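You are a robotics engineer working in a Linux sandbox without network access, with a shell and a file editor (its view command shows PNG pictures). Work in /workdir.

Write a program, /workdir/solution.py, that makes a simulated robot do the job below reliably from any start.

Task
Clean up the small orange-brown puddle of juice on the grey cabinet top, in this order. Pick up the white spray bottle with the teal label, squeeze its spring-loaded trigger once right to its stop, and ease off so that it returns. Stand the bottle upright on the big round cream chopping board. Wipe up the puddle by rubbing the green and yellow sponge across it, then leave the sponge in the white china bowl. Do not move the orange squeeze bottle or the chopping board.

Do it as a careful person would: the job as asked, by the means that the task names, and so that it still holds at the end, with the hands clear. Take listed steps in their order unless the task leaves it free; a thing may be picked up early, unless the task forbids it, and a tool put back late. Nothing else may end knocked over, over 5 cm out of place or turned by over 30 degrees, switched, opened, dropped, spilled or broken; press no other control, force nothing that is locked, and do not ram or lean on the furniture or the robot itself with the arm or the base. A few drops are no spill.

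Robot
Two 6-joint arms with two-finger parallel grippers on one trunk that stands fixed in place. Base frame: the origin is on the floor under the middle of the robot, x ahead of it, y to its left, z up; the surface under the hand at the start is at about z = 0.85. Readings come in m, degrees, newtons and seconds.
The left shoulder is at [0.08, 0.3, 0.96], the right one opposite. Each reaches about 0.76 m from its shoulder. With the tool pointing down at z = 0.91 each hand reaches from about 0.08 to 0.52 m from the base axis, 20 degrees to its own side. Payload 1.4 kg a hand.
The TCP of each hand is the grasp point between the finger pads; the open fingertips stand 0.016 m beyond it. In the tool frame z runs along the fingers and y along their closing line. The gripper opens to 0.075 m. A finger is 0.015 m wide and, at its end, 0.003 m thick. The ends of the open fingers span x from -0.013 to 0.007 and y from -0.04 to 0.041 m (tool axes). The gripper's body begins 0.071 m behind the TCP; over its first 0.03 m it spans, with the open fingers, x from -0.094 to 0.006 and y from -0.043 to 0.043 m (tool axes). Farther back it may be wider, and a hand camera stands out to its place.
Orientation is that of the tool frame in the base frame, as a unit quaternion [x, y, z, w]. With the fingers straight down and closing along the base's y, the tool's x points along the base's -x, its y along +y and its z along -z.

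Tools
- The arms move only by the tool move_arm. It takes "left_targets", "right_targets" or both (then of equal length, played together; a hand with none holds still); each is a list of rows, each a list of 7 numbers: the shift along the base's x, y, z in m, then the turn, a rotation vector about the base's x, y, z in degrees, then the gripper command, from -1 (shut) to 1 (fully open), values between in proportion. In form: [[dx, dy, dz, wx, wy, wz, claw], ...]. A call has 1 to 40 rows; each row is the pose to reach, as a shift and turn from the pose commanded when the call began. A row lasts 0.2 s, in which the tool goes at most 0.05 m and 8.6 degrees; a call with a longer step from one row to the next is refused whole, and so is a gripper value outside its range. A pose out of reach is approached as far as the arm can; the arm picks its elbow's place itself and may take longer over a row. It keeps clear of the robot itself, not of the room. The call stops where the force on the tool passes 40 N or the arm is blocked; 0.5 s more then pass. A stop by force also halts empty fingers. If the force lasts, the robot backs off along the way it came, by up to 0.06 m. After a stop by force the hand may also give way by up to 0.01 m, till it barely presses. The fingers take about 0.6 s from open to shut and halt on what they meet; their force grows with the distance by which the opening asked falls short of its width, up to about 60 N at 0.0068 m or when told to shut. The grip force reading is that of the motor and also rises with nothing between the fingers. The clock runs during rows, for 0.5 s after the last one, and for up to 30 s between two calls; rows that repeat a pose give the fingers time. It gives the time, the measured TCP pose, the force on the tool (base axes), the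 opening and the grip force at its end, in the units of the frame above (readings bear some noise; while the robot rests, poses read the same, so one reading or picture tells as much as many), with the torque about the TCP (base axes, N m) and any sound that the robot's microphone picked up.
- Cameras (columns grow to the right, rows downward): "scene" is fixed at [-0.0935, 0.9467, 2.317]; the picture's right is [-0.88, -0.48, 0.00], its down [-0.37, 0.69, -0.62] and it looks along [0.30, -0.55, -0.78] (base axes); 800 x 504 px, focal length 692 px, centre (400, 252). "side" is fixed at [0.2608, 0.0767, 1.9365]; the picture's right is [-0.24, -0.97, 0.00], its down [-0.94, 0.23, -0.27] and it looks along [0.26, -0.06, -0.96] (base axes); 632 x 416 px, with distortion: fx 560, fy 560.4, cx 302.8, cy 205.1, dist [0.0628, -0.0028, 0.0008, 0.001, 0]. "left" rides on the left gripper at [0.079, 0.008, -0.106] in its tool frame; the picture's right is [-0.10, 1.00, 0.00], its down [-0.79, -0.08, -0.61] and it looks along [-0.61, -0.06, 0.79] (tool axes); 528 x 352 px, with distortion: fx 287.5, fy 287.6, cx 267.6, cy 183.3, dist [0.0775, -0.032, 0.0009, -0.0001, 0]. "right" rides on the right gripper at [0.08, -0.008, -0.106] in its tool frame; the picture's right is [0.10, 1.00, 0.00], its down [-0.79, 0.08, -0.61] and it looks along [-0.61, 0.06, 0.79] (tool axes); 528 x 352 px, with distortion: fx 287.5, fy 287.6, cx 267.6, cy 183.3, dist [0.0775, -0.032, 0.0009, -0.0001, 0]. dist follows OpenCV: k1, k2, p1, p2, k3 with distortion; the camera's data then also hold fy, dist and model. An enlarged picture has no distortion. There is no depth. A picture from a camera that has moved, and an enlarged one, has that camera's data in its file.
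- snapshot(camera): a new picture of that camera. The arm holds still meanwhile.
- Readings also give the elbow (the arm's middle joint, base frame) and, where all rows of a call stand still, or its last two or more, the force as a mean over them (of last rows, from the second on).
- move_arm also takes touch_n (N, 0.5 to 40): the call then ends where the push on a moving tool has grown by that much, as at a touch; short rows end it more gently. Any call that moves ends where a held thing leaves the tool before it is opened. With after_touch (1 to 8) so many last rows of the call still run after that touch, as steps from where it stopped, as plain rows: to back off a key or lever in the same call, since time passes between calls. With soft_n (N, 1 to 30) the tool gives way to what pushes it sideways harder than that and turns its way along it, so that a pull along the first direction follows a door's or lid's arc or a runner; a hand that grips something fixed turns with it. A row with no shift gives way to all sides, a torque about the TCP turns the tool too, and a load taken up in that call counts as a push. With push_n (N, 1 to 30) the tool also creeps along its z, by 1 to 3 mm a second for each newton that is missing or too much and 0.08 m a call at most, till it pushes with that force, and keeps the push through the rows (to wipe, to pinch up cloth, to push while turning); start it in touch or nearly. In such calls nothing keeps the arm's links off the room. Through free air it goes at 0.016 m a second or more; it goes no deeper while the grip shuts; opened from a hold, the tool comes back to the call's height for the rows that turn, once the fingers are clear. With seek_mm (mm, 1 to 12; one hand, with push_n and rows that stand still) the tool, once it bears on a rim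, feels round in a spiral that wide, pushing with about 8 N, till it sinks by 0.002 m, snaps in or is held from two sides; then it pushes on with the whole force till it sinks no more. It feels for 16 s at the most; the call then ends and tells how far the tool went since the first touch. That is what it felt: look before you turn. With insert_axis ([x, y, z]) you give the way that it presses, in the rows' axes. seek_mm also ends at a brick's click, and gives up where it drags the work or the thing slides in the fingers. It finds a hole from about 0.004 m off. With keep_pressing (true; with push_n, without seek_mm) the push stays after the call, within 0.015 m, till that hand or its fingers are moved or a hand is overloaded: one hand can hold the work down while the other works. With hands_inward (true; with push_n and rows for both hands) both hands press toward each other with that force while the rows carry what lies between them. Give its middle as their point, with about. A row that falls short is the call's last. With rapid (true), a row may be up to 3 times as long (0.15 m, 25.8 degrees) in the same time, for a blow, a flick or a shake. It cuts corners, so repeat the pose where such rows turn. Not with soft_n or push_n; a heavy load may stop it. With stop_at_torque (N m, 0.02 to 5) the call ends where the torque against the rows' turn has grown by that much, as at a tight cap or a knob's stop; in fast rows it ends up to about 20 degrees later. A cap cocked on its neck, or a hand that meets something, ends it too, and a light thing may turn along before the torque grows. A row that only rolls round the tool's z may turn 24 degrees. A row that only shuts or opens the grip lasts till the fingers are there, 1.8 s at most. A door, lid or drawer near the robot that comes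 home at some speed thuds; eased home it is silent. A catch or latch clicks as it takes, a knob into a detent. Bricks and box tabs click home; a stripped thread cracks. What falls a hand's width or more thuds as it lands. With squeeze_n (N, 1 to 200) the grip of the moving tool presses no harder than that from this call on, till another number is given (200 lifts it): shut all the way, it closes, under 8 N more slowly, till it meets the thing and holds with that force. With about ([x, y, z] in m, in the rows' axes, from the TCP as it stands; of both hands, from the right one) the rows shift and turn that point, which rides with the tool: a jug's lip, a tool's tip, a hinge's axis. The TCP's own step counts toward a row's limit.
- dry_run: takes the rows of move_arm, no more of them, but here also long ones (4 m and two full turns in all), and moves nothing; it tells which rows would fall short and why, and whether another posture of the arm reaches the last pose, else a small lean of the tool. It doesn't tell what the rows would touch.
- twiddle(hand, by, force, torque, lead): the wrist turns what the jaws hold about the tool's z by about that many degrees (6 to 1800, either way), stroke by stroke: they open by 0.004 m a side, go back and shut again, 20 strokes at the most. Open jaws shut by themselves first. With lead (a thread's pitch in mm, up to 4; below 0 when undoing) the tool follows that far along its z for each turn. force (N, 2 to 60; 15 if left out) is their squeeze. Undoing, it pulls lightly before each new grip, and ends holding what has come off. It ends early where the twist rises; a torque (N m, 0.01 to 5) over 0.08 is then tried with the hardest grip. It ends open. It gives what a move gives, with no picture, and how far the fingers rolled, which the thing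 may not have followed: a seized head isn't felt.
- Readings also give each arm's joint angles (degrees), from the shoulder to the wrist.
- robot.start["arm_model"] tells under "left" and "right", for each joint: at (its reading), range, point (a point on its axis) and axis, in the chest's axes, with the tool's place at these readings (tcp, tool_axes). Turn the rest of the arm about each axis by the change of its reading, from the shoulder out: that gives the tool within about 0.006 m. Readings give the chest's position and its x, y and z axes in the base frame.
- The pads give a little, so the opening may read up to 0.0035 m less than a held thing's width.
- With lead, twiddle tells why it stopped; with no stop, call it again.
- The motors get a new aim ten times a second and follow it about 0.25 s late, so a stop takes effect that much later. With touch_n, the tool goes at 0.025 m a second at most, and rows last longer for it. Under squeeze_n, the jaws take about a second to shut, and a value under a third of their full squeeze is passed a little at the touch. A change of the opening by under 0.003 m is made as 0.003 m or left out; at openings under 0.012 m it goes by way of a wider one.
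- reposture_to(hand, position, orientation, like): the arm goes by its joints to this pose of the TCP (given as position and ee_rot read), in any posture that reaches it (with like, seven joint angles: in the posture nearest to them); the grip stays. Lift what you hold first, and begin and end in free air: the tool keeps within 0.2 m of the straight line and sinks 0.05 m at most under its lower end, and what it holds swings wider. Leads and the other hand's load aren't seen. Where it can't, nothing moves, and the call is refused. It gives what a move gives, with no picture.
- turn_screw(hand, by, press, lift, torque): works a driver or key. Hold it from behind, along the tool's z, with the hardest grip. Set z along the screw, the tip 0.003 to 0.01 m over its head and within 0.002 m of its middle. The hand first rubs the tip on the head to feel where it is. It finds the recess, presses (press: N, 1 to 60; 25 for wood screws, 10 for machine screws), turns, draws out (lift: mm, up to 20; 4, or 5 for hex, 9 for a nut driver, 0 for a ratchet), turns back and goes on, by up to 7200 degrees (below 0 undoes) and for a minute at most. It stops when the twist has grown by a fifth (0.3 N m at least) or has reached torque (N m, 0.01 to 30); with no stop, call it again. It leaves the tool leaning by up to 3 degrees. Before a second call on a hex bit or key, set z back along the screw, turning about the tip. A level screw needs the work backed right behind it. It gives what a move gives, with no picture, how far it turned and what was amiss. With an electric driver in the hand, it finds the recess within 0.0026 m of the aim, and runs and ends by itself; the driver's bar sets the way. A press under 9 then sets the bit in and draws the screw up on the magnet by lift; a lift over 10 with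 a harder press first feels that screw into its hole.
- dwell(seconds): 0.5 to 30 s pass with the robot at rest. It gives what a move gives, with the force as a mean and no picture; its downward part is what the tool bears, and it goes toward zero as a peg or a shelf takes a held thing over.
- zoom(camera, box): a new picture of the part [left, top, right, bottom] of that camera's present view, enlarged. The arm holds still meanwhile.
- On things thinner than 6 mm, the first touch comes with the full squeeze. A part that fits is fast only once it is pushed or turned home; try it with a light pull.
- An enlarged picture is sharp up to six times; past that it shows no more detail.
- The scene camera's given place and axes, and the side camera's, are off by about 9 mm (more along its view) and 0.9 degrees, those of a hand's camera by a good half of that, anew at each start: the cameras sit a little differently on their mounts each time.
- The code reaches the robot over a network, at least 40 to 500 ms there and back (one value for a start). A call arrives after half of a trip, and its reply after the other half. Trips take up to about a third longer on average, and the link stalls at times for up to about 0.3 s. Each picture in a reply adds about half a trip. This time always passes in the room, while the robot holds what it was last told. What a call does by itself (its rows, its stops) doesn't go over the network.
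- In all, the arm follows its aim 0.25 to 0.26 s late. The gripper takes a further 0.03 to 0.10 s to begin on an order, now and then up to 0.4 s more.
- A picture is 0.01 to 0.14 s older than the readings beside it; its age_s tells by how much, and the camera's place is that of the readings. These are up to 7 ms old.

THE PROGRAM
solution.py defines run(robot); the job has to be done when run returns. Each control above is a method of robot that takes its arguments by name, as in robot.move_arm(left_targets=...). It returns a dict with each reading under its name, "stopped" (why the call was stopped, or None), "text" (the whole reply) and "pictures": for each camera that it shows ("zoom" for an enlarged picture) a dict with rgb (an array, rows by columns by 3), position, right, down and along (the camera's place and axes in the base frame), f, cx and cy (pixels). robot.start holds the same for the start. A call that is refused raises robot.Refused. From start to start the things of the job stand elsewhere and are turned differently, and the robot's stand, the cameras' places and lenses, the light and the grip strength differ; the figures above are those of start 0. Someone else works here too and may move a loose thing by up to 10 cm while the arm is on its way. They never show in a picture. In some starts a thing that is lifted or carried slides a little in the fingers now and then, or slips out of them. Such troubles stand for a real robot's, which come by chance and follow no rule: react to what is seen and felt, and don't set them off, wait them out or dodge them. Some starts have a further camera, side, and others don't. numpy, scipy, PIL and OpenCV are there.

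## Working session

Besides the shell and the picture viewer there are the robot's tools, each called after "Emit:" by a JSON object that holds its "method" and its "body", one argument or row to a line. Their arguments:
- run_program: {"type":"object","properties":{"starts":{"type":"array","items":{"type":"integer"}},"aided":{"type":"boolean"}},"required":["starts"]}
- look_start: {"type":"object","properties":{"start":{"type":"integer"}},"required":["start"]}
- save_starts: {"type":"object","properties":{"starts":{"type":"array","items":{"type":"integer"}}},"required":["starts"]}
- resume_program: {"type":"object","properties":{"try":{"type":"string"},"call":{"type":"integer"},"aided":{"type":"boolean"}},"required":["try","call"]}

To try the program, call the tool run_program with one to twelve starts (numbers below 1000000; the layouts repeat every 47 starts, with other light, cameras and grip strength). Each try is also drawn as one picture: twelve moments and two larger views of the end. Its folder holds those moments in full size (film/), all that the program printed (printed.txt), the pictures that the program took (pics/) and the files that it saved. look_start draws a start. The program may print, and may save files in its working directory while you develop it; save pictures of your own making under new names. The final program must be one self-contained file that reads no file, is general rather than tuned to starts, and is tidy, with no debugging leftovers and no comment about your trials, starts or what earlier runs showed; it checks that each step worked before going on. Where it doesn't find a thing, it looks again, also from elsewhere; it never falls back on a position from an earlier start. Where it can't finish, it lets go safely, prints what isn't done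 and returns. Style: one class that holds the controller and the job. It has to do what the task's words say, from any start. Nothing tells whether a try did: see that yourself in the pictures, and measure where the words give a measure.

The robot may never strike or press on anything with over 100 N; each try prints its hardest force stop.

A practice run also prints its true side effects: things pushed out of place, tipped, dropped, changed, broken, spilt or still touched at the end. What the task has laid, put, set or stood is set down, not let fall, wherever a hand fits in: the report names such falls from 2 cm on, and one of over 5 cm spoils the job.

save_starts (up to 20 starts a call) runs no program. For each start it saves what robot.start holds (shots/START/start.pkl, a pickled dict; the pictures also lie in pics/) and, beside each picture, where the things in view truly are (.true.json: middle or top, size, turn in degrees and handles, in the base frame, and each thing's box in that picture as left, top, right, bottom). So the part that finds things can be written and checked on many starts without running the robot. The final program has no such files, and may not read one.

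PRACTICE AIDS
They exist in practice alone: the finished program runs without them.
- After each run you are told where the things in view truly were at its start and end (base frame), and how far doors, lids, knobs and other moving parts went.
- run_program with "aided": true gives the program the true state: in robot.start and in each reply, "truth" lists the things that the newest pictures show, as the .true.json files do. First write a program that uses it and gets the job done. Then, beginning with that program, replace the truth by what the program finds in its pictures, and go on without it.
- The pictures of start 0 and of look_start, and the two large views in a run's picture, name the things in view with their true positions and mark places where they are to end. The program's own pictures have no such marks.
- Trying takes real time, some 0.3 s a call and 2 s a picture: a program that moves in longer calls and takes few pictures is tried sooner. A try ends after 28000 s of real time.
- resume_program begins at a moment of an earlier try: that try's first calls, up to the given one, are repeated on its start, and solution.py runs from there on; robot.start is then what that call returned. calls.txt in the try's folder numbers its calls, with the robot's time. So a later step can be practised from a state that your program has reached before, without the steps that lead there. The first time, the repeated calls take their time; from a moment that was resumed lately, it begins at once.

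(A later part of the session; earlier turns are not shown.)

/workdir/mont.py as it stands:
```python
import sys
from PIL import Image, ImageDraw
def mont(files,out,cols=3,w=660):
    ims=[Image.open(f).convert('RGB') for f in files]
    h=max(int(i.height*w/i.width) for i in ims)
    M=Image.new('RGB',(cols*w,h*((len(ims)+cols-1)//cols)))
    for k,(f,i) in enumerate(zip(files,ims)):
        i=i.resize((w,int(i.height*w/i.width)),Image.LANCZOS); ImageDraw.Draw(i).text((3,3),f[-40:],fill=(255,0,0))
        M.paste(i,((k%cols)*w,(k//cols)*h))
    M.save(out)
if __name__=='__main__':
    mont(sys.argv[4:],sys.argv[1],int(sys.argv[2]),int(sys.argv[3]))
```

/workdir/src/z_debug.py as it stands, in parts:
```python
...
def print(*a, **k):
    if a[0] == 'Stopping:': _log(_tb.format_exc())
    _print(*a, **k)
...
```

```bash
cd /workdir && cat src/d_job.py
```

```text
# ---------------------------------------------------------------- controller and job

SURE, CERTAIN = 0.45, 0.6                   # scores from which a thing counts as seen, and as clearly seen
PARKED = {"left": np.array([-5.0, -50, 135, 33, 0, 0]), "right": np.array([18.0, -50, 135, 33, 0, 0])}
TRUNK = block((-1, -1, 0), (0.115, 1, 1.0))
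BACK = np.array([0.0, 0.0, -1.0])           # the way a tool withdraws, in its own frame
CAMERA = np.array([0.085, 0.0, -0.118])     # middle of a hand's camera, in the tool frame
HEAD = shift(0.002, 0, 0.254)               # where the spray bottle is held
TRIGGER = shift(0.013, 0, 0.212)            # middle between its trigger and the back of its collar
PINCH_WIDTH = (0.038, 0.054)                # across the collar and the trigger at its stop
CARRY_HEIGHT = 0.055                        # of the bottle's foot above the top
BOTTLE_WEIGHT = 6.4
HOLD_WIDTH = {BOTTLE: (0.019, 0.029), SPONGE: (0.022, 0.064)}

SQUEEZE = "squeeze the trigger"
EASE_OFF = "see the trigger return"
STAND = "stand the bottle on the board"
WIPE = "wipe up the puddle"
LEAVE = "leave the sponge in the bowl"


class Cleaner:
    """Drives both arms, keeps track of the things and does the job step by step."""

    def __init__(self, robot):
        self.robot, self.now = robot, robot.start
        self.random = np.random.default_rng(0)
        self.command = {hand: self.tool(hand) for hand in HANDS}        # pose the robot was told
        self.aim = {hand: self.joints(hand) for hand in HANDS}          # posture that is meant by it
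        self.bias = {hand: np.zeros(6) for hand in HANDS}               # added to it against a lasting error
        self.lead = {hand: np.zeros(6) for hand in HANDS}               # added to it against friction
        self.load = dict.fromkeys(HANDS, 0.0)                           # downward force on each hand
        self.opening = dict.fromkeys(HANDS, OPEN)
        self.mount = {hand: shift() for hand in HANDS}                  # error of each hand camera
        self.offset = {camera: np.zeros(3) for camera in ("scene", "side")
                       if camera in robot.start["pictures"]}            # error of each fixed camera
        self.grey = {}                                                  # colour in which each sees the top
        self.things, self.puddle = {}, None                             # poses by name, and wet points
        self.held = {}                                                  # hand: (name, pose in the tool)
        self.hang = 0.0                                                 # of the held bottle's collar below the TCP
        self.trigger = TRIGGER                                          # where the next pinch is aimed
        self.right_edge = place_of(self.tool("right"))[Y] - 0.055       # bounds of what is known to be free
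        self.far_edge = 0.7
        self.to_do = [SQUEEZE, EASE_OFF, STAND, WIPE, LEAVE]

    # ------------------------------------------------------------ readings

    def tool(self, hand, reading=None):
        reading = reading or self.now
        return pose_from(reading[hand + "_position"], Rotation.from_quat(reading[hand + "_ee_rot"]))

    def joints(self, hand):
        return joints_for(hand, self.tool(hand))

    def aimed(self, hand):
        return tool_pose(hand, self.aim[hand])

    def width(self, hand):
        return self.now[hand + "_grip_width"]

    def holds(self, hand):
        """Whether the hand still has its load; a lost one is forgotten."""
        if hand in self.held and self.width(hand) < 0.012:
            print(f"The {self.held.pop(hand)[0]} slipped out of the {hand} hand.")
            self.load[hand], self.bias[hand] = 0.0, np.zeros(6)
        return hand in self.held

    # ------------------------------------------------------------ moving

    def send(self, hand, poses, **options):
        """Command tool poses, one for each row; false if the call was cut short or the load was lost."""
        start, had_load, resting = self.command[hand], hand in self.held, self.tool(OTHER[hand])
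        rows = np.column_stack([place_of(poses) - place_of(start),
                                (rotation_of(poses) * rotation_of(start).inv()).as_rotvec(degrees=True),
                                np.full(len(poses), 2 * self.opening[hand] / OPEN - 1)])
        self.now = self.robot.move_arm(**{hand + "_targets": rows.tolist()}, **options)
        short = re.search(r"out of reach.*?row (\d+)", self.now["text"])
        self.command[hand] = poses[int(short[1]) - 1 if short else -1]
        if self.now["stopped"]:
            self.command = {hand: self.tool(hand), OTHER[hand]: resting}
        if self.now["stopped"] or short and len(poses) > 2:
            self.aim[hand] = self.joints(hand)
        return self.holds(hand) == had_load and not self.now["stopped"] and not short

    def follow(self, hand, path, load=None, during=(0, 1)):
        """Play postures with sag and friction fed forward; false if the move was cut short.

        The force that the hand bears changes to `load` during the given share of the way.
        """
        path = within_limits(np.array(path), 1)
        share = np.arange(1, len(path) + 1) / len(path)
        loads = np.interp(share, during, (self.load[hand], self.load[hand] if load is None else load))
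        leads = []
        for step in np.diff(np.vstack([self.joints(hand), path]), axis=0):
            self.lead[hand] = np.clip(self.lead[hand] + 2.5 * step, -FRICTION, FRICTION)
            leads.append(self.lead[hand])
        told = within_limits(path + sag(hand, path, loads) + self.bias[hand] + leads, 4)
        poses = [self.command[hand]]
        for pose in tool_pose(hand, told):
            poses.extend(between(poses[-1], pose, 0.048, 8.3))
        self.load[hand], self.aim[hand] = loads[-1], path[-1]
        if all(self.send(hand, np.array(poses[first:first + 40])) for first in range(1, len(poses), 40)):
            return True
        if self.now["stopped"] and self.load[hand] > 0:
            # The command is left where the tool was at the stop, and the load has pulled it down since.
            passed = tool_pose(hand, path)
            self.command[hand] = passed[norm((place_of(passed) - place_of(self.tool(hand)))[:, :2], axis=1).argmin()]
        return False

    def stay(self, hand, rows=2, load=None):
        return self.follow(hand, [self.aim[hand]] * rows, load)

    def grip(self, hand, opening, **options):
        """Move only the fingers."""
        self.opening[hand] = opening
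        self.send(hand, np.array([self.command[hand]] * 2), **options)

    def trim(self, hand):
        """Let the next commands make up for a part of the present error."""
        self.bias[hand] = np.clip(self.bias[hand] + 0.5 * (self.aim[hand] - self.joints(hand)), -2.5, 2.5)

    def settle(self, hand, tolerance):
        """Trim the command until the tool is read where it is meant to be."""
        for _ in range(3):
            if apart(self.tool(hand), self.aimed(hand))[0] < tolerance:
                break
            self.trim(hand)
            if not self.stay(hand):
                return False
        return True

    def resync(self, hand):
        """Take the command of a free hand anew from its readings, if a stop has put the two apart."""
        if hand not in self.held and np.any(np.greater(apart(self.tool(hand), self.aimed(hand)), (0.008, 2.0))):
            self.command[hand] = tool_pose(hand, self.joints(hand) + self.lead[hand])
            self.bias[hand] = np.zeros(6)
            return self.stay(hand)
        return True

    def line(self, hand, goal, step=0.012):
        return self.follow(hand, joints_for(hand, between(self.aimed(hand), goal, step, 300 * step)))

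    def body(self, hand, joints):
        """Spheres that cover an arm and its load."""
        if hand in self.held:
            return arm_spheres(hand, joints, self.width(hand), spheres_of(*self.held[hand]))
        return arm_spheres(hand, joints)

    def standing(self, ignore=()):
        """Spheres that cover the things which no hand holds."""
        ignore = [*ignore, *(name for name, _ in self.held.values())]
        return np.vstack([np.zeros((0, 4))] + [spheres_of(name, pose) for name, pose in self.things.items()
                                               if name not in ignore])

    def clearance(self, hand, joints, ignore=()):
        """Gap between the arm, in each posture, and all that it should not touch."""
        gaps = np.zeros(np.shape(joints)[:-1])
        walls = [block((0.22, -2, 0), (2, self.right_edge - 0.03, 1.4)), block((0.5, 0.47, 0), (2, 2, 1.4)),
                 block((self.far_edge + 0.03, -2, 0), (2, 2, 2)), block((0.45, -2, 1.42), (2, 2, 2))]
        if BOARD in self.things and BOARD not in ignore:
            walls.append((self.things[BOARD], (BOARD_RADIUS, BOARD_RADIUS, BOARD_HEIGHT), BOARD_RADIUS))
        others = self.standing(ignore)
        if OTHER[hand] not in ignore:
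            others = np.vstack([others, np.column_stack(self.body(OTHER[hand], self.aim[OTHER[hand]]))])
        for first in range(0, gaps.size, 200):
            centres, radii = self.body(hand, np.reshape(joints, (-1, 6))[first:first + 200])
            gap = np.min([solid_distance(wall, centres) for wall in walls], axis=0)
            gap[:, FROM_WRIST] = np.minimum(gap, solid_distance(TRUNK, centres))[:, FROM_WRIST]
            gap = (np.minimum(gap, centres[..., Z] - TOP + 0.04 * ("top" in ignore)) - radii).min(axis=-1)
            near = others[np.all((others[:, :3] > centres.min(axis=(0, 1)) - 0.14)
                                 & (others[:, :3] < centres.max(axis=(0, 1)) + 0.14), axis=1)]
            if len(near):
                gap = np.minimum(gap, sphere_gap((centres, radii), (near[:, :3], near[:, 3])))
            gaps.flat[first:first + 200] = gap
        return gaps

    def crowding(self, hand, joints, ignore=()):
        """Cost of coming close to things; the last axis of postures is one move."""
        gap = self.clearance(hand, joints, ignore).min(axis=-1)
        return np.where(gap < 0.002, np.inf, 8 * ramp(gap, 0.04, 0.0) ** 3)

    def route(self, hand, goal):
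        """Corners of a short way in joint space that keeps well clear, or None."""
        start = self.aim[hand]
        needed = min(0.008, self.clearance(hand, np.array([start, goal])).min() - 0.003)

        def rate(corners, count):
            share = np.linspace(0, 1, count, endpoint=False)[:, None]
            joints = (corners[:, :-1, None] + share * np.diff(corners, axis=1)[:, :, None]).reshape(len(corners), -1, 6)
            steps = np.repeat(norm(np.diff(corners, axis=1), axis=-1) / count, count, axis=1)
            gap = self.clearance(hand, joints)
            cost = steps * (1 + 30 * ramp(gap, 0.045, 0.0) ** 2 + 1e4 * np.maximum(needed - gap, 0))
            if hand in self.held:
                cost += steps * 10 * (1 - self.support(place_of(tool_pose(hand, joints))))
            return cost.sum(axis=1), gap.min(axis=1), steps.sum(axis=1)

        best = np.linspace(start, goal, 4)
        for rounds, spread in enumerate((12, 30, 8, 40, 15, 6, 50, 20, 8, None)):
            cost, gap, length = np.ravel(rate(best[None], 25))
            if gap >= needed and (cost <= 1.3 * length or rounds >= 3):
                return best
            if spread is None:
                return None
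            trials = np.repeat(best[None], 80, axis=0)
            trials[1:, 1:3] += spread * self.random.normal(size=(79, 1, 6))
            trials[1:, 1:3] += spread * self.random.normal(size=(79, 2, 6)) / 2
            trials[:, 1:3] = np.clip(trials[:, 1:3], LOWEST + 3, HIGHEST - 3)
            best = trials[rate(trials, 12)[0].argmin()]

    def travel(self, hand, goal):
        """Go to a posture through free air."""
        if np.abs(goal - self.aim[hand]).max() < 0.1:
            return True
        corners = self.route(hand, goal)
        if corners is None:
            self.step_clear(hand)
            corners = self.route(hand, goal)
        if corners is None:
            return False
        dense = np.vstack([np.linspace(a, b, 40) for a, b in zip(corners, corners[1:])])
        poses = tool_pose(hand, dense)
        distance, angle = apart(poses[1:], poses[:-1])
        pace = 0.35 + 0.65 * ramp(self.clearance(hand, dense[1:]), 0.02, 0.07)
        rows = np.max([distance / 0.035, angle / 7, np.abs(np.diff(dense, axis=0)).max(axis=1) / 8], axis=0) / pace
        clock = np.r_[0, np.cumsum(rows)]
        times = np.linspace(0, clock[-1], int(clock[-1]) + 2)[1:]
        path = np.column_stack([np.interp(times, clock, joint) for joint in dense.T])
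        return self.follow(hand, path) and self.resync(hand)

    def step_clear(self, hand):
        """Make the short straight move that frees the hand best."""
        here = self.aimed(hand)
        way, distance, rise, lean = combinations(range(0, 360, 30), (0, 0.03, 0.06), (0, 0.03, 0.06), (0, -15))
        share = np.linspace(0.2, 1, 5)[:, None]
        lever = turn(Z, self.aim[hand][0])
        moves = (shift(*place_of(here)) @ turn(Z, way) @ shift(share * distance, 0, share * rise) @ turn(Z, -way)
                 @ lever @ turn(Y, share * lean) @ inv(lever) @ shift(*-place_of(here)) @ here)
        joints = joints_for(hand, moves)
        gain = np.minimum(self.clearance(hand, joints, ("top", BOARD)), 0.05).mean(axis=0) + 0.1 * rise
        gain -= 0.01 * distance + 1e-5 * np.abs(lean) + (slack(joints).min(axis=0) < 0)
        return self.line(hand, moves[-1, gain.argmax()])

    def park(self, hand):
        return self.travel(hand, PARKED[hand])

    # ------------------------------------------------------------ looking

    def fixed_view(self, camera, picture):
        view = make_view(picture, shift(*self.offset[camera]))
        view["grey"] = self.grey.get(camera, view["grey"])
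        view["grey"] = self.grey[camera] = top_colour(view)
        return view

    def zoom(self, camera, low, high):
        """Enlarged view of a box in the room from a fixed camera."""
        whole = make_view(self.robot.start["pictures"][camera], shift(*self.offset[camera]))
        pixels = project(whole, np.array(list(product(*zip(low, high)))))
        size = np.array(whole["rgb"].shape[1::-1])
        corner = np.clip(pixels.min(axis=0), 0, size - 60)
        box = np.r_[corner, np.clip(pixels.max(axis=0), corner + 60, size)].astype(int)
        return self.fixed_view(camera, self.robot.zoom(camera=camera, box=box.tolist())["pictures"]["zoom"])

    def overview(self, camera):
        return self.zoom(camera, (0.40, -0.44, TOP), (0.80, 0.36, TOP + 0.2))

    def hand_view(self, hand):
        tool = self.tool(hand)
        view = make_view(self.robot.snapshot(camera=hand)["pictures"][hand], tool @ self.mount[hand] @ inv(tool))
        view["covers"] = [carry(tool, finger(side, self.width(hand), 0.08, 0.001)) for side in (-1, 1)]
        view["grey"] = view["grey"] * colour_cast(view, hidden_map(view, 0.0) > 0)
< truncated lines 271-608 >
...ed or not self.travel(other, joints_for(other, ready)) or not self.holds(hand):
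            return
        seen = self.close_in(other, BOTTLE, station, pinch, BACK, [(0.04, 0.004), (0.0, 0.003)])
        if seen is not None and self.holds(hand) and self.pinch(other):
            self.to_do.remove(SQUEEZE)
        self.line(other, self.aimed(other) @ shift(*apart(self.aimed(other), ready)[0] * BACK))
        if SQUEEZE not in self.to_do and self.trigger_is_back(other, seen):
            self.to_do.remove(EASE_OFF)

    def pinch(self, hand):
        """Close the fingers until the trigger bears on its stop, then ease off; whether it got there."""
        clicked = False
        for opening in (0.044, 0.040, 0.036):
            self.grip(hand, opening, squeeze_n=200)
            clicked |= "click" in self.now["text"]
            width = self.width(hand)
            if width - opening > (0.003 if clicked else 0.006):
                break
        self.grip(hand, OPEN)
        if clicked or PINCH_WIDTH[0] < width < PINCH_WIDTH[1]:
            return True
        # Jaws that shut too far have passed under the trigger; jaws that stay wide have met the head.
        self.trigger = shift(z=0.003 * np.sign(PINCH_WIDTH[1] - width)) @ self.trigger
        return False

    def trigger_is_back(self, hand, expected):
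        view = self.hand_view(hand)
        _, pose = track(view, SHAPES[BOTTLE], expected, 0.03)
        blade = np.linspace((0.0395, 0, 0.207), (0.0405, 0, 0.218), 10)
        return pose is not None and sample(colour_map(view, "teal"), project(view, carry(pose, blade))).mean() > 0.3

    def set_down(self, hand, poses, joints, cost):
        """Stand the bottle under the cheapest of these poses that it can be carried to; None if there is none."""
        order = cheapest(cost, 300)
        leaving = joints_for(hand, tool_pose(hand, joints[order])[:, None] @ shift(z=[0, -0.05, -0.1]))
        cost = cost[order] + self.crowding(hand, leaving, ("top", BOARD)) + strain(leaving).max(axis=1) / 4
        for pose in poses[order[cheapest(cost)]]:
            board = self.things[BOARD]
            arrived = self.carry_bottle(hand, pose)
            if arrived is None:
                continue
            self.look(BOARD)
            if not arrived or apart(board, self.things[BOARD])[0] > 0.02:
                return False
            self.lower(hand)
            return True
        return None

    def stand_on_board(self, hand):
        """One try at standing the bottle on the board, or else where the other hand can take it."""
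        self.check_hold(hand)
        board, other = place_of(self.things[BOARD]), OTHER[hand]
        dx, dy, headings = combinations(np.arange(-0.1, 0.101, 0.01), np.arange(-0.1, 0.101, 0.01), range(-80, 81, 8))
        spots = self.bottle_spots(hand, board[X] + dx, board[Y] + dy, headings, TOP + CARRY_HEIGHT)
        off_centre = np.where(np.hypot(dx, dy) > 0.101, np.inf, (np.hypot(dx, dy) / 0.05) ** 2)
        if self.set_down(hand, *spots[:2], spots[2] + off_centre) is not None:
            return HANDS
        xs, ys, headings = combinations(np.arange(0.46, 0.74, 0.02), np.arange(-0.16, 0.24, 0.02), range(-60, 61, 10))
        poses, joints, cost = self.bottle_spots(hand, xs, ys, headings, TOP + CARRY_HEIGHT)
        taking = joints_for(other, tool_pose(hand, joints))
        cost += 2 * strain(taking + sag(other, taking, BOTTLE_WEIGHT))
        cost += np.where(self.footing(place_of(poses)) < 0.95, np.inf, 0)
        if self.set_down(hand, poses, joints, cost) is None:
            raise RuntimeError("the board is out of reach")
        return [other]

    def bottle_is_on_board(self):
        self.find(BOARD, BOTTLE)
        gap = place_of(self.things[BOTTLE]) - place_of(self.things[BOARD])
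        return norm(gap[:2]) < BOARD_RADIUS - 0.055 and tilt_of(self.things[BOTTLE]) < 10

    def do_bottle(self):
        hand, takers = None, HANDS
        for _ in range(14):
            if hand is None:
                hand = self.pick_bottle(takers)
            elif SQUEEZE in self.to_do:
                self.squeeze_trigger(hand)
            else:
                self.park(OTHER[hand])
                if self.holds(hand):
                    takers = self.stand_on_board(hand)
            if hand is not None and not self.holds(hand):
                if self.opening[hand] < OPEN:
                    self.release(hand, BACK, 0.1)
                self.look(BOTTLE)
                for each in (OTHER[hand], hand):
                    self.park(each)
                hand = None
                if SQUEEZE not in self.to_do and self.bottle_is_on_board():
                    self.to_do.remove(STAND)
                    return
        raise RuntimeError("the spray bottle could not be handled")

    # ------------------------------------------------------------ the sponge

    def sponge_grasps(self, hand):
        """Best (cost, grasp, way out) across the sponge's width."""
        end, skew, pitch, lean, along, steep = combinations(
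            (0, 180), (-8, 0, 8), range(38, 111, 6), range(-24, 25, 6), (-0.012, 0.0, 0.012), (0.3, 1.0))
        grasps = turn(Z, end) @ shift(along, 0, 0.008) @ pointing(skew, pitch, lean)
        away = carry(turn(Y, steep * (90 - pitch)), BACK)
        tools = self.things[SPONGE] @ grasps
        joints = joints_for(hand, np.stack([tools @ shift(*(gap * away).T) for gap in (0, 0.035, 0.07)], axis=1))
        cost = strain(joints).max(axis=1) + (skew / 7) ** 2 + (lean / 12) ** 2 + ((pitch - 48) / 35) ** 2
        cost += (along / 0.02) ** 2 + steep / 2
        order = cheapest(cost, 2500)
        if not len(order):
            return np.inf, None, None
        outward = (self.puddle.mean(axis=0) - BASES[hand]) * (1, 1, 0)
        beyond = shift(*self.puddle.mean(axis=0) + 0.045 * outward / norm(outward) + (0, 0, 0.015))
        wiping = joints_for(hand, beyond @ turn(Z, np.arange(0, 360, 20))[:, None] @ grasps[order])
        cost[order] += np.minimum(strain(wiping).min(axis=0), 5)
        cost[order] += self.crowding(hand, joints[order], (SPONGE, "top", OTHER[hand]))
        best = order[cost[order].argmin()]
        return cost[best], grasps[best], away[best]

    def pick_sponge(self, hand):
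        """One try at lifting the sponge."""
        self.find(SPONGE)
        self.look(SAUCE, BOWL)
        cost, grasp, away = self.sponge_grasps(hand)
        if not np.isfinite(cost):
            raise RuntimeError("the sponge is out of reach")
        seen = self.reach_for(hand, SPONGE, grasp, away, 0.07, [(0.045, 0.003), (0.0, 0.004)])
        if seen is None:
            return
        resting = levelled(SHAPES[SPONGE], seen, self.level_at(place_of(seen)))
        if self.take_hold(hand, SPONGE, inv(self.aimed(hand)) @ resting, 14):
            self.line(hand, self.aimed(hand) @ shift(*0.035 * away), 0.008)
        else:
            self.release(hand, away, 0.07)

    def strokes(self, hand, points):
        """Poses of the tool that rub the sponge to and fro over the points, clear of all else."""
        in_tool, board, middle = self.held[hand][1], place_of(self.things[BOARD]), points.mean(axis=0)
        options = []
        for heading, scale, tip in product(range(0, 360, 15), (1.0, 0.6), (0, 10, 20)):
            frame = shift(*middle[:2], TOP + 0.014) @ turn(Z, heading)
            length, width = np.abs(carry(inv(frame), points)[:, :2]).max(axis=0)
            lane, swing = scale * max(0.008, length - 0.018), scale * (width + 0.018)
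            corners = frame @ shift(lane * np.array([0, 0, 1, 1, 0, -1, -1, 0, 0]), swing * (-1) ** np.arange(9))
            poses = np.concatenate([corners[:1]] + [between(a, b, 0.012, 5) for a, b in zip(corners, corners[1:])])
            rim = norm((carry(poses, SHAPES[SPONGE]["parts"][0][1]) - board)[..., :2], axis=-1).min(axis=1)
            outward = (place_of(poses) - board) * (1, 1, 0)
            outward *= (np.maximum(BOARD_RADIUS + 0.004 - rim, 0) / norm(outward, axis=1))[:, None]
            joints = joints_for(hand, shift(*outward.T) @ poses @ inv(in_tool) @ turn(Y, -tip))
            cost = strain(joints).max() + np.abs(joints[0] - self.aim[hand]).max() / 150 + 4 * (1 - scale) + tip / 4
            if np.isfinite(cost):
                options.append((cost + self.crowding(hand, joints[::3], ("top", BOARD)), joints))
        cost, joints = min(options, key=lambda option: option[0], default=(np.inf, None))
        if not np.isfinite(cost):
            raise RuntimeError("the puddle is out of reach")
        return joints

    def juice_left(self):
        """Points in and round the puddle that are still wet, or None if no camera sees them all."""
        middle = self.puddle.mean(axis=0)
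        grid = surface_grid(*(middle[:2, None] + (-0.055, 0.056)), 0.002)
        near = (norm(grid - middle, axis=-1) < 0.055) & (self.level_at(grid) == TOP)
        near &= norm(grid - place_of(self.things[BOARD]), axis=-1) > BOARD_RADIUS + 0.025
        wet, covered = np.zeros_like(near), np.zeros_like(near)
        for camera in self.offset:
            juice, seen = juice_on_top(self.screened(self.zoom(camera, middle - 0.12, middle + 0.12)), grid)
            seen = cv2.erode(seen.astype(np.uint8), np.ones((7, 7), np.uint8)) > 0
            wet |= (cv2.blur(juice, (3, 3)) > 0.15) & seen & near
            covered |= seen
        if wet.sum() < 8 and covered[near].mean() < 0.9:
            return None
        return grid[wet] if wet.sum() >= 8 else grid[:0, 0]

    def wipe(self, hand, points, force):
        """Rub the sponge across the points and lift it; false if that was cut short."""
        path = self.strokes(hand, points)
        start = tool_pose(hand, path[0])
        done = (self.travel(hand, joints_for(hand, shift(z=0.035) @ start))
                and self.line(hand, start, 0.007) and self.stay(hand, load=-force) and self.follow(hand, path))
        self.stay(hand, load=0.0)
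        return self.line(hand, shift(z=0.04) @ self.aimed(hand)) and done

    def check_puddle(self, hand):
        """Move the sponge out of the cameras' way and give the points that are still wet."""
        here, middle = self.aimed(hand), self.puddle.mean(axis=0)
        view = make_view(self.robot.start["pictures"]["scene"], shift(*self.offset["scene"]))
        rays = np.linspace(middle, view["place"], 40)
        dx, dy, dz = combinations(np.arange(-0.16, 0.17, 0.04), np.arange(-0.16, 0.17, 0.04), (0.0, 0.04))
        joints = joints_for(hand, shift(dx, dy, dz) @ here)
        blocking = ramp(sphere_gap(self.body(hand, joints), (rays, np.zeros(len(rays)))), 0.08, 0.02)
        cost = strain(joints) + self.crowding(hand, joints[:, None], ("top",)) + 6 * blocking + np.hypot(dx, dy)
        places = place_of(tool_pose(hand, joints))
        cost += 5 * dz - self.footing(places) - 10 * self.support(places)
        for index in np.argsort(cost)[[0, 4, 12]]:
            if np.isfinite(cost[index]) and self.travel(hand, joints[index]):
                points = self.juice_left()
                if points is not None:
                    return points
        return self.puddle

    def put_in_bowl(self, hand):
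        """One try at setting the sponge down in the bowl."""
        self.look(SAUCE, BOWL)
        bowl, in_tool = self.things[BOWL], self.held[hand][1]
        heading, tip, lean, dx, dy = combinations(range(0, 360, 10), range(-60, 61, 10), (-30, -15, 0, 15, 30),
                                                  (-0.012, 0.0), (0.0, 0.012))
        tilted = turn(Z, heading) @ turn(X, lean) @ turn(Y, tip)
        height = 0.034 + 0.02 * np.sin(np.radians(tilt_of(tilted)))
        tools = shift(*place_of(bowl)) @ shift(dx, dy, height) @ tilted @ inv(in_tool)
        joints = joints_for(hand, np.stack([shift(z=rise) @ tools for rise in (0, 0.03, 0.065)], axis=1))
        cost = strain(joints).max(axis=1) + (tip / 30) ** 2 + (lean / 20) ** 2 + np.hypot(dx, dy) / 0.03
        order = cheapest(cost, 2500)
        rim = spheres_of(BOWL, bowl)
        gap = sphere_gap(arm_spheres(hand, joints[order, 0]), (rim[:, :3], rim[:, 3]))
        cost[order] += self.crowding(hand, joints[order], (BOWL, "top")) + 8 * ramp(gap, 0.016, -0.01) ** 2
        cost[order] += 3 * ramp(carry(tools[order], CAMERA)[:, Z], TOP + 0.04, TOP + 0.015)
        if not np.isfinite(cost[order]).any():
            raise RuntimeError("the bowl is out of reach")
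        best = order[cost[order].argmin()]
        if not self.travel(hand, joints[best, -1]) or not self.settle(hand, 0.004):
            return
        self.look(BOWL)
        if apart(bowl, self.things[BOWL])[0] < 0.015 and self.line(hand, tools[best], 0.007):
            self.release(hand, self.aimed(hand)[Z, :3], 0.065)

    def sponge_is_in_bowl(self):
        self.look(BOWL)
        middle = place_of(self.things[BOWL]) + (0, 0, 0.045)
        for camera in self.offset:
            view = self.zoom(camera, middle - 0.12, middle + 0.12)
            inside = np.vstack([lathe((0.0, radius)) for radius in (0.01, 0.02, 0.03, 0.04)]) + middle
            if sample(colour_map(view, "sponge"), project(view, inside)).mean() > 0.3:
                return True
        return False

    def do_sponge(self):
        hand = min(HANDS, key=lambda each: norm(place_of(self.things[BOWL]) - BASES[each]))
        wet, rounds = None, 0
        for _ in range(12):
            if not self.holds(hand):
                self.pick_sponge(hand)
            elif WIPE in self.to_do and rounds < 5:
                if self.wipe(hand, self.puddle if wet is None else wet, 4.0 + rounds):
                    wet, rounds = self.check_puddle(hand), rounds + 1
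                    if not len(wet):
                        self.to_do.remove(WIPE)
            else:
                self.put_in_bowl(hand)
            if not self.holds(hand):
                if self.opening[hand] < OPEN:
                    self.release(hand, self.aimed(hand)[Z, :3], 0.04)
                self.park(hand)
                if rounds and self.sponge_is_in_bowl():
                    self.to_do.remove(LEAVE)
                    return
        raise RuntimeError("the sponge could not be handled")

    # ------------------------------------------------------------ the whole job

    def let_go(self):
        """Set down what is still held and draw both arms back."""
        for hand in HANDS:
            if self.holds(hand):
                self.lower(hand)
        for hand in HANDS:
            self.park(hand)

    def work(self):
        try:
            self.prepare()
            self.find(*SHAPES)
            self.locate_puddle()
            self.do_bottle()
            self.do_sponge()
        except Exception as trouble:
            print("Stopping:", trouble)
        self.let_go()
        print("Not done: " + "; ".join(self.to_do) + "." if self.to_do else "The job is done.")


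def run(robot):
    Cleaner(robot).work()
```

```bash
cd /workdir && sed -n 268,612p src/d_job.py
```

```text
        view = make_view(self.robot.snapshot(camera=hand)["pictures"][hand], tool @ self.mount[hand] @ inv(tool))
        view["covers"] = [carry(tool, finger(side, self.width(hand), 0.08, 0.001)) for side in (-1, 1)]
        view["grey"] = view["grey"] * colour_cast(view, hidden_map(view, 0.0) > 0)
        view["covers"].append(carry(tool, slab([(0.007, -0.069), (-0.06, -0.069), (0.007, -0.085)], 0.058)))
        return view

    def screened(self, view, *names):
        """The view, told of the arms and of the other things that may hide the named ones."""
        arms = [np.column_stack(self.body(hand, self.joints(hand))) + (0, 0, 0, 0.006) for hand in HANDS]
        return dict(view, screens=np.vstack([self.standing(names)] + ([] if view["covers"] else arms)))

    def calibrate(self, hand):
        """Find from the open fingers how the hand's camera sits on its mount."""
        views = (make_view(self.robot.snapshot(camera=hand)["pictures"][hand], inv(self.tool(hand))),
                 make_view(self.robot.start["pictures"][hand], inv(self.tool(hand, self.robot.start))))
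        score, error = max(map(finger_shift, views), key=lambda match: match[0])
        if score < 0.3:
            raise RuntimeError(f"the {hand} camera does not show its fingers")
        self.mount[hand] = shift(*-error)

    def note(self, name, pose):
        self.things[name] = pose
        radius = {BOARD: 0.11, BOWL: BOWL_RADIUS, SAUCE: 0.027, SPONGE: 0.031, BOTTLE: 0.029}[name]
        self.right_edge = min(self.right_edge, pose[Y, 3] - radius)
        self.far_edge = max(self.far_edge, pose[X, 3] + radius)

    def level_at(self, place):
        """Height of the surface under a point."""
        on_board = norm((place - place_of(self.things[BOARD]))[..., :2], axis=-1) < BOARD_RADIUS
        return TOP + BOARD_HEIGHT * on_board

    def spot(self, view, name):
        """Best (score, pose) of a thing in a view: where it was, or else anywhere."""
        view, shape, found = self.screened(view, name), SHAPES[name], [(0.0, None)]
        rises = name != BOARD and BOARD in self.things
        if name in self.things:
            near = carry(self.things[name], shape["anchor"])
            found.append(search(view, shape, self.level_at(near) if rises else TOP, near))
        if found[-1][0] < SURE + 0.1:
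            found.append(search(view, shape, TOP))
            if rises and found[-1][0] > SURE and self.level_at(place_of(found[-1][1])) > TOP:
                found[-1] = search(view, shape, TOP + BOARD_HEIGHT, place_of(found[-1][1]))
        return max(found, key=lambda match: match[0])

    def look(self, *names):
        """Update the named things from the fixed cameras; gives those that were not seen."""
        best = dict.fromkeys(names, SURE)
        for camera in self.offset:
            doubtful = [name for name in names if best[name] < CERTAIN]
            view = self.overview(camera) if doubtful else None
            for name in doubtful:
                score, pose = self.spot(view, name)
                if score > best[name]:
                    best[name] = score
                    self.note(name, pose)
        return [name for name in names if best[name] == SURE]

    def lookouts(self):
        """Views of the top from the cameras of the free hands, from one place after another."""
        for hand, heading in product(("right", "left"), (25, 0, 50)):
            side = 1 if hand == "left" else -1
            goal = joints_for(hand, shift(0.36, side * 0.2, 1.1) @ pointing(-side * heading, 80))
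            if hand not in self.held and self.travel(hand, goal):
                view = self.hand_view(hand)
                self.park(hand)
                yield dict(view, grey=top_colour(view))

    def find(self, *names):
        """Update the named things, looking again and from elsewhere if need be."""
        missing = self.look(*names)
        if missing:
            for hand in HANDS:
                if hand not in self.held:
                    self.park(hand)
            missing = self.look(*missing)
        for view in self.lookouts() if missing else ():
            for name in list(missing):
                score, pose = self.spot(view, name)
                if score > CERTAIN:
                    self.note(name, pose)
                    missing.remove(name)
            if not missing:
                break
        if missing:
            raise RuntimeError("not found: " + ", ".join(missing))

    def locate_puddle(self):
        views = [self.overview(camera) for camera in self.offset]
        for source in (views, self.lookouts()):
            found = [find_puddle(self.screened(view), self.things[BOARD]) for view in source]
            score, points = max(found, key=lambda match: match[0], default=(0.0, None))
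            if score > 0.35:
                self.puddle = points
                return
        raise RuntimeError("the puddle was not found")

    def realign(self, error):
        """Shift all that the fixed cameras tell by the error that a hand has found."""
        error = error * (1, 1, 0)
        self.offset = {camera: offset + error for camera, offset in self.offset.items()}
        self.things = {name: shift(*error) @ pose for name, pose in self.things.items()}
        self.far_edge, self.right_edge = self.far_edge + error[X], self.right_edge + error[Y]
        if self.puddle is not None:
            self.puddle = self.puddle + error

    def survey(self, views):
        """Take in the layout from one view of each fixed camera, and make the cameras agree."""
        gaps = []
        for name in SHAPES:
            found = [match for match in (self.spot(view, name) for view in views) if match[0] > SURE]
            if len(found) == 2 and apart(found[0][1], found[1][1])[0] < 0.08:
                gaps.append((place_of(found[1][1]) - place_of(found[0][1])) * (1, 1, 0))
                self.things[name] = shift(*0.6 * gaps[-1]) @ found[0][1]
            elif found:
                self.things[name] = max(found, key=lambda match: match[0])[1]
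        if gaps:
            self.offset["scene"] += 0.6 * np.median(gaps, axis=0)
            self.offset["side"] -= 0.4 * np.median(gaps, axis=0)

    def prepare(self):
        self.survey([self.fixed_view(camera, self.robot.start["pictures"][camera]) for camera in self.offset])
        for hand in HANDS:
            self.step_clear(hand)
            if not self.park(hand) and not self.park(hand):
                raise RuntimeError(f"the {hand} arm cannot be drawn back")
            self.calibrate(hand)
        self.things = {}
        self.survey([self.overview(camera) for camera in self.offset])

    # ------------------------------------------------------------ guided reaching

    def sight_of(self, hand, name, expected, reach):
        """Pose of a thing as the hand's camera sees it, or None."""
        score, pose = track(self.hand_view(hand), SHAPES[name], expected, reach)
        return pose if score > 0.4 else None

    def close_in(self, hand, name, expected, grasp, away, stages):
        """Steer the tool to the pose `grasp` on a thing, stopping at (distance, tolerance) to look.

        Gives the thing's pose, as the mean of the looks at the last stop, or None if it is not where it was expected.
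        """
        anchor = SHAPES[name]["anchor"]
        seen = self.sight_of(hand, name, expected, 0.05)
        if seen is None:
            return None
        for distance, tolerance in stages:
            offset = grasp @ shift(*distance * away)
            for count in range(1, 5):
                goal = seen @ offset
                if slack(joints_for(hand, goal)) < 2:
                    goal[:3, :3] = (expected @ offset)[:3, :3]
                if slack(joints_for(hand, goal)) < -3 or not self.line(hand, goal, 0.008):
                    return None
                self.settle(hand, 0.8 * tolerance)
                expected = shift(*carry(seen, anchor) - carry(expected, anchor)) @ expected
                seen = self.sight_of(hand, name, expected, 0.015)
                if seen is None or norm(carry(seen, anchor) - carry(expected, anchor)) > 0.025:
                    return None
                seen = shift(*(1 - 1 / count) * (carry(expected, anchor) - carry(seen, anchor))) @ seen
                if apart(self.tool(hand), seen @ offset)[0] < tolerance:
                    break
        return seen if apart(self.tool(hand), seen @ grasp)[0] < 0.007 else None

    def reach_for(self, hand, name, grasp, away, standoff, stages):
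        """Bring the open fingers round a standing thing; gives its pose as the hand sees it, or None."""
        planned = self.things[name]
        ready = joints_for(hand, planned @ grasp @ shift(*standoff * away))
        if not self.travel(hand, ready):
            return None
        hidden = self.look(name)
        if apart(planned, self.things[name])[0] > 0.02:
            return None
        seen = self.close_in(hand, name, planned, grasp, away, stages)
        if seen is None:
            self.line(hand, tool_pose(hand, ready))
        elif not hidden:
            self.realign(carry(seen, SHAPES[name]["anchor"]) - carry(planned, SHAPES[name]["anchor"]))
        return seen

    def take_hold(self, hand, name, in_tool, squeeze):
        self.grip(hand, 0.0, squeeze_n=squeeze)
        if HOLD_WIDTH[name][0] < self.width(hand) < HOLD_WIDTH[name][1]:
            self.held[hand] = name, in_tool
        return hand in self.held

    def release(self, hand, away, distance):
        """Open gently and withdraw along a direction of the tool."""
        if hand in self.held:
            name, in_tool = self.held.pop(hand)
            pose = self.tool(hand) @ in_tool
            self.things[name] = levelled(SHAPES[name], pose, self.level_at(place_of(pose)))
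            self.grip(hand, min(OPEN, self.width(hand) + 0.014))
        self.grip(hand, OPEN)
        self.load[hand] = 0.0
        self.line(hand, self.aimed(hand) @ shift(*distance * away))
        self.bias[hand] = np.zeros(6)

    def lower(self, hand):
        """Set the load down on the surface under it, let that take the weight and leave it."""
        name, in_tool = self.held[hand]
        pose = self.aimed(hand) @ in_tool
        drop = pose[Z, 3] - levelled(SHAPES[name], pose, self.level_at(place_of(pose)))[Z, 3]
        drops = np.minimum(np.linspace(0, 2, 17)[1:], 1) * drop
        self.bias[hand] = np.zeros(6)
        self.follow(hand, joints_for(hand, shift(z=-drops) @ self.aimed(hand)), 0.0, (0.5, 1))
        self.release(hand, BACK, 0.1)

    # ------------------------------------------------------------ the spray bottle

    def locate_bottle(self):
        """Find all things, then the bottle's heading from a close look."""
        self.find(*SHAPES)
        collar, found = carry(self.things[BOTTLE], SHAPES[BOTTLE]["anchor"]), []
        for camera in self.offset:
            view = self.screened(self.zoom(camera, collar - 0.09, collar + 0.07), BOTTLE)
            found.append(search(view, SHAPES[BOTTLE], self.level_at(collar), collar))
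            if found[-1][0] > 0.65:
                break
        score, pose = max(found, key=lambda match: match[0])
        if score > SURE:
            self.note(BOTTLE, pose)

    def head_grasps(self, hand, bottle):
        """Best (cost, grasp, hold) on the head, from behind or in front. Shutting turns it from grasp to hold."""
        end, skew, pitch, short = combinations((0, 180), range(-45, 46, 5), (-20, -14, -8, -4, 0, 4, 8, 12, 16, 22),
                                               (0.0, 0.01, 0.02))
        spots = HEAD @ turn(Z, end) @ shift(-short)
        grasps = spots @ pointing(skew, pitch)
        tools = bottle @ grasps
        joints = joints_for(hand, np.stack([tools @ shift(z=-0.12), tools @ shift(z=-0.06), tools,
                                            shift(z=CARRY_HEIGHT) @ tools], axis=1))
        cost = strain(joints).max(axis=1) + strain(joints[:, -1] + sag(hand, joints[:, -1], BOTTLE_WEIGHT))
        cost += (skew / np.where(end, 18, 22)) ** 2 + ((pitch - 10) / 18) ** 2 + short / 0.006
        reach = 0.705 - 0.0035 * pitch
        cost += 2 * ramp(norm((place_of(self.things[BOARD]) - BASES[hand])[:2]) - reach, 0.04, 0.11) ** 2
        usable = np.isfinite(cost)
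        cost[usable] += self.crowding(hand, joints[usable], (BOTTLE, OTHER[hand]))
        best = cost.argmin()
        return cost[best], grasps[best], spots[best] @ pointing(0, pitch[best])

    def pick_bottle(self, hands):
        """One try at lifting the bottle by its head; gives the hand that has it, or None."""
        self.locate_bottle()
        plans = {hand: self.head_grasps(hand, self.things[BOTTLE]) for hand in HANDS}
        hand = min(HANDS, key=lambda each: plans[each][0] + 20 * (each not in hands))
        cost, grasp, hold = plans[hand]
        if not np.isfinite(cost):
            raise RuntimeError("the spray bottle is out of reach")
        self.park(OTHER[hand])
        seen = self.reach_for(hand, BOTTLE, grasp, BACK, 0.12, [(0.075, 0.007), (0.0, 0.004)])
        if seen is None:
            return None
        self.hang = self.collar_depth(hand, seen)
        if not self.take_hold(hand, BOTTLE, inv(hold), 200):
            self.release(hand, BACK, 0.1)
            return None
        rise = TOP + CARRY_HEIGHT - self.things[BOTTLE][Z, 3]
        self.held[hand] = BOTTLE, inv(self.aimed(hand)) @ levelled(
            SHAPES[BOTTLE], self.aimed(hand) @ inv(hold), self.things[BOTTLE][Z, 3])
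        rises = np.r_[np.linspace(0.002, 0.01, 6), np.linspace(0.015, rise, 6)]
        self.follow(hand, joints_for(hand, shift(z=rises) @ self.aimed(hand)), BOTTLE_WEIGHT, (0, 0.5))
        return hand

    def bottle_spots(self, hand, xs, ys, headings, height):
        """Poses of the held bottle, upright at these places, with the arm's postures and their cost."""
        in_tool = self.held[hand][1]
        facing = 0 if in_tool[Z, X] > 0 else 180
        poses = shift(xs, ys, height) @ turn(Z, headings + facing)
        joints = joints_for(hand, poses @ inv(in_tool))
        cost = strain(joints)
        usable = np.isfinite(cost)
        cost[usable] += strain(joints[usable] + sag(hand, joints[usable], BOTTLE_WEIGHT))
        distance, angle = apart(poses, self.aimed(hand) @ in_tool)
        return poses, joints, cost / 2 + distance + angle / 200

    def carry_bottle(self, hand, pose):
        """Carry the bottle straight to a pose; None if there is no free way, else whether it got there."""
        tools = between(self.aimed(hand), pose @ inv(self.held[hand][1]), 0.012, 3.6)
        tools[:, Z, 3] = np.maximum(tools[:, Z, 3], tools[-1, Z, 3])
        path = joints_for(hand, tools)
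        if slack(path).min() < -2 or self.clearance(hand, path, ("top", BOARD)).min() < min(
                0.015, self.clearance(hand, self.aim[hand], ("top", BOARD)) - 0.003):
            return None
        if len(path) > 1:
            self.trim(hand)
            return self.follow(hand, path)
        return True

    def collar_depth(self, hand, seen):
        """How far below the TCP the bottle's collar is."""
        return self.tool(hand)[Z, 3] - carry(seen, SHAPES[BOTTLE]["anchor"])[Z]

    def check_hold(self, hand):
        """See whether the bottle has slid down in the fingers, and allow for it."""
        in_tool = self.held[hand][1]
        seen = self.sight_of(hand, BOTTLE, self.tool(hand) @ in_tool, 0.03)
        slid = 0.0 if seen is None else min(self.collar_depth(hand, seen) - self.hang, 0.02)
        if slid > 0.004:
            self.held[hand], self.hang = (BOTTLE, in_tool @ shift(z=-slid)), self.hang + slid

    def stations(self, hand):
        """Poses for the held bottle, best first, each with the other hand's pinch on its trigger."""
        other, side = OTHER[hand], 1 if hand == "right" else -1
        xs, ys, headings = combinations(np.arange(0.44, 0.70, 0.02), np.arange(-0.2, 0.21, 0.025),
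                                        side * np.arange(20, 81, 6))
        poses, joints, cost = self.bottle_spots(hand, xs, ys, headings, TOP + CARRY_HEIGHT)
        facing = 0 if self.held[hand][1][Z, X] > 0 else 180
        pinch = self.trigger @ pointing(facing - side * 90, -15) @ shift(z=-0.005)
        pinching = joints_for(other, (poses @ pinch)[:, None] @ shift(z=[0, -0.05, -0.1]))
        cost += strain(pinching).max(axis=1) + 2 * (1 - self.footing(place_of(poses)))
        order = cheapest(cost, 400)
        cost[order] += self.crowding(hand, joints[order, None], ("top", BOARD, other))
        cost[order] += self.crowding(other, pinching[order], (hand,))
        return [(poses[index], pinch) for index in order[cheapest(cost[order])]]

    def support(self, places):
        """How surely the top is under points, judged by the things that stand on it: from 0 to 1."""
        known = [place_of(self.things[name])[:2] for name in (SPONGE, SAUCE, BOWL)]
        known += [place_of(self.things[BOARD])[:2] + circle(0.1, 12), self.puddle[:, :2]]
        sides = ConvexHull(np.vstack(known)).equations
        return ramp((places[..., :2] @ sides[:, :2].T + sides[:, 2]).max(axis=-1), 0.04, 0.0)

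    def footing(self, places):
        """How surely there is flat, dry support under points: from 0 to 1."""
        board = place_of(self.things[BOARD])
        from_rim = np.abs(norm((places - board)[:, :2], axis=1) - BOARD_RADIUS)
        from_puddle = norm((places - self.puddle.mean(axis=0))[:, :2], axis=1)
        return self.support(places) * ramp(from_rim, 0.03, 0.07) * ramp(from_puddle, 0.04, 0.09)

    def squeeze_trigger(self, hand):
        """One try at pinching the trigger to its stop with the free hand and letting it return."""
        other = OTHER[hand]
        self.check_hold(hand)
        for station, pinch in self.stations(hand):
            arrived = self.carry_bottle(hand, station)
            if arrived is not None:
                break
        else:
            raise RuntimeError("there is no room to squeeze the trigger")
        ready = station @ pinch @ shift(*0.1 * BACK)
        if not arrived or not self.travel(other, joints_for(other, ready)) or not self.holds(hand):
            return
        seen = self.close_in(other, BOTTLE, station, pinch, BACK, [(0.04, 0.004), (0.0, 0.003)])
        if seen is not None and self.holds(hand) and self.pinch(other):
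            self.to_do.remove(SQUEEZE)
```

```bash
cd /workdir && ls runs | tail -14; cat ends.py; grep -n "juice_left\|check_puddle\|wipe" runs/020_start66*/log.txt | cut -c1-200 | head -40
```

```text
019_start69
019_start71
020_start53
020_start54
020_start55
020_start56
020_start59
020_start61
020_start64
020_start65
020_start66
020_start70
020_start72
020_start73
import sys,glob
from mont import mont
fs=[]
for r in sorted(glob.glob(f'runs/{sys.argv[1]}*')):
    n=[int(l.split()[0]) for l in open(r+'/log.txt') if 'juice_left' in l]
    z=sorted(glob.glob(r+'/pics/*zoom*.png')); calls=[l.split() for l in open(r+'/calls.txt')]
    if n: k=sum(1 for c in calls if c[0].isdigit() and int(c[0])<=n[-1] and 'zoom' in c[-1]); fs.append(z[k-2])
mont(fs,'v/a.png',4,450)
162: 61 > wipe right arr(393, 3) 4
174: 69 < wipe = True 
175: 69 > check_puddle right
180: 72  < juice_left = None 
185: 75  < juice_left = None 
190: 78  < juice_left = None 
191: 78 < check_puddle = arr(393, 3) 
192: 78 > wipe right arr(393, 3) 5
204: 86 < wipe = True 
205: 86 > check_puddle right
210: 89  < juice_left = None 
215: 92  < juice_left = None 
220: 95  < juice_left = None 
221: 95 < check_puddle = arr(393, 3) 
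222: 95 > wipe right arr(393, 3) 6
234:103 < wipe = True 
235:103 > check_puddle right
240:106  < juice_left = None 
245:109  < juice_left = None 
250:112  < juice_left = None 
251:112 < check_puddle = arr(393, 3) 
252:112 > wipe right arr(393, 3) 7
264:120 < wipe = True 
265:120 > check_puddle right
270:123  < juice_left = None 
275:126  < juice_left = None 
280:129  < juice_left = None 
281:129 < check_puddle = arr(393, 3) 
282:129 > wipe right arr(393, 3) 8
294:137 < wipe = True 
295:137 > check_puddle right
300:140  < juice_left = None 
305:143  < juice_left = None 
310:146  < juice_left = None 
311:146 < check_puddle = arr(393, 3) 
341:158 END ['wipe up the puddle'] mount {left:<0.0027 -0.0024 -0.0027 o 0 0 0>,right:<0.0050 0.0022 -0.0047 o 0 0 0>} offset {scene:[-0.025 -0.01   0   ],side:[-0.002  0.034  0   ]} cpu 45
```

```bash
cd /workdir && sed -n 68,82p runs/020_start66/calls.txt; ls runs/020_start66/pics | head -60 | tr '\n' ' '; grep -n "def juice_on_top" -A28 src/c_vision.py; grep -n "def hidden_map" -A22 src/c_vision.py
```

```text
68 161.9 s move_arm
69 163.7 s move_arm
70 165.6 s move_arm
71 165.9 s zoom
72 166.6 s zoom
73 169.8 s move_arm
74 170.3 s zoom
75 170.9 s zoom
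76 175.9 s move_arm
77 176.3 s zoom
78 176.9 s zoom
79 181.1 s move_arm
80 183.0 s move_arm
81 184.4 s move_arm
82 193.4 s move_arm
000_left.json 000_left.png 000_right.json 000_right.png 000_scene.json 000_scene.png 000_side.json 000_side.png 004_left.json 004_left.png 008_right.json 008_right.png 009_zoom.json 009_zoom.png 011_zoom.json 011_zoom.png 012_zoom.json 012_zoom.png 014_zoom.json 014_zoom.png 015_zoom.json 015_zoom.png 016_zoom.json 016_zoom.png 017_zoom.json 017_zoom.png 020_zoom.json 020_zoom.png 021_right.json 021_right.png 023_right.json 023_right.png 026_right.json 026_right.png 028_right.json 028_right.png 032_right.json 032_right.png 036_left.json 036_left.png 038_left.json 038_left.png 042_left.json 042_left.png 044_left.json 044_left.png 049_left.json 049_left.png 052_right.json 052_right.png 055_zoom.json 055_zoom.png 062_zoom.json 062_zoom.png 064_zoom.json 064_zoom.png 065_zoom.json 065_zoom.png 067_zoom.json 067_zoom.png 391:def juice_on_top(view, grid):
392-    """Strength of the juice colour at points of the top, and which of them are in sight."""
393-    pixels = project(view, grid)
394-    seen = in_picture(view, pixels) & (sample(hidden_map(view, np.inf), pixels, 0) == 0)
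395-    return sample(colour_map(view, "juice"), pixels) * seen, seen
396-
397-
398-def find_puddle(view, board):
399-    """Best (score, points) of a roundish patch of juice with the grey top around it."""
400-    grid = surface_grid(*AREA, 0.003)
401-    juice, seen = juice_on_top(view, grid)
402-    seen &= norm(grid - place_of(board), axis=-1) > BOARD_RADIUS + 0.005
403-    grey = sample(colour_map(view, "grey"), project(view, grid)) * seen
404-    wet = cv2.morphologyEx(((juice > 0.4) & seen).astype(np.uint8), cv2.MORPH_CLOSE, np.ones((3, 3), np.uint8))
405-    count, labels, stats, _ = cv2.connectedComponentsWithStats(wet)
406-    best = 0.0, None
407-    for label in range(1, count):
408-        if not 60 < stats[label, cv2.CC_STAT_AREA] < 1500:
409-            continue
410-        patch = (labels == label).astype(np.uint8)
411-        ring = cv2.dilate(patch, np.ones((11, 11), np.uint8)) > cv2.dilate(patch, np.ones((5, 5), np.uint8))
412-        narrow, wide = np.sqrt(np.abs(np.linalg.eigvalsh(np.cov(grid[patch > 0][:, :2].T))))
413-        score = grey[ring].mean() * ramp(narrow / wide, 0.1, 0.5) * ramp(patch.sum(), 0, 150)
414-        if score > best[0]:
415-            best = float(score), grid[patch > 0]
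416-    return best
417-
418-
192:def hidden_map(view, distance):
193-    """Pixels in which things at this depth are covered by the robot or by other things."""
194-    hidden = np.zeros(view["rgb"].shape[:2], np.uint8)
195-    centres, radii = view["screens"][:, :3], view["screens"][:, 3]
196-    for pixel, z, radius in zip(project(view, centres), depth(view, centres), radii):
197-        if 3 * radius < z < distance and np.abs(pixel).max() < 1e4:
198-            cv2.circle(hidden, (int(pixel[0]), int(pixel[1])), int(view["f"] * radius / z), 1, -1)
199-    for solid in view["covers"]:
200-        fill_hull(hidden, project(view, solid), 1)
201-    return hidden
202-
203-
204-def paint(view, parts, pose, size, corner=0.0, scale=1.0):
205-    """Picture that holds the number (from 1) of the foremost part in each pixel."""
206-    image = np.zeros(size, np.uint8)
207-    solids = [carry(pose, points) for _, points in parts]
208-    for index in np.argsort([-norm(solid.mean(axis=0) - view["place"]) for solid in solids]):
209-        fill_hull(image, (project(view, solids[index]) - corner) * scale, index + 1)
210-    return image
211-
212-
213-def slide(view, shape, poses, reach):
214-    """Slide the shape, drawn in each pose, over the picture; gives (score, pose, anchor pixel).
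```

```bash
cd /workdir && ls runs/020_start66/pics/*zoom.png | sed -n 12,30p | xargs -n1 basename | tr '\n' ' '; python - <<'E'
import glob
from mont import mont
r='runs/020_start66'
z=sorted(glob.glob(r+'/pics/*zoom*.png')); calls=[l.split() for l in open(r+'/calls.txt')]
k=sum(1 for c in calls if c[0].isdigit() and int(c[0])<=70 and 'zoom' in c[-1])
print(z[k:k+6])
mont([z[0],z[1]]+z[k:k+6],'v/a.png',4,450)
E
```

```text
065_zoom.png 067_zoom.png 069_zoom.png 091_zoom.png 092_zoom.png 095_zoom.png 096_zoom.png 098_zoom.png 099_zoom.png 112_zoom.png 113_zoom.png 115_zoom.png 116_zoom.png 119_zoom.png 120_zoom.png 132_zoom.png 133_zoom.png 135_zoom.png 136_zoom.png ['runs/020_start66/pics/091_zoom.png', 'runs/020_start66/pics/092_zoom.png', 'runs/020_start66/pics/095_zoom.png', 'runs/020_start66/pics/096_zoom.png', 'runs/020_start66/pics/098_zoom.png', 'runs/020_start66/pics/099_zoom.png']
```

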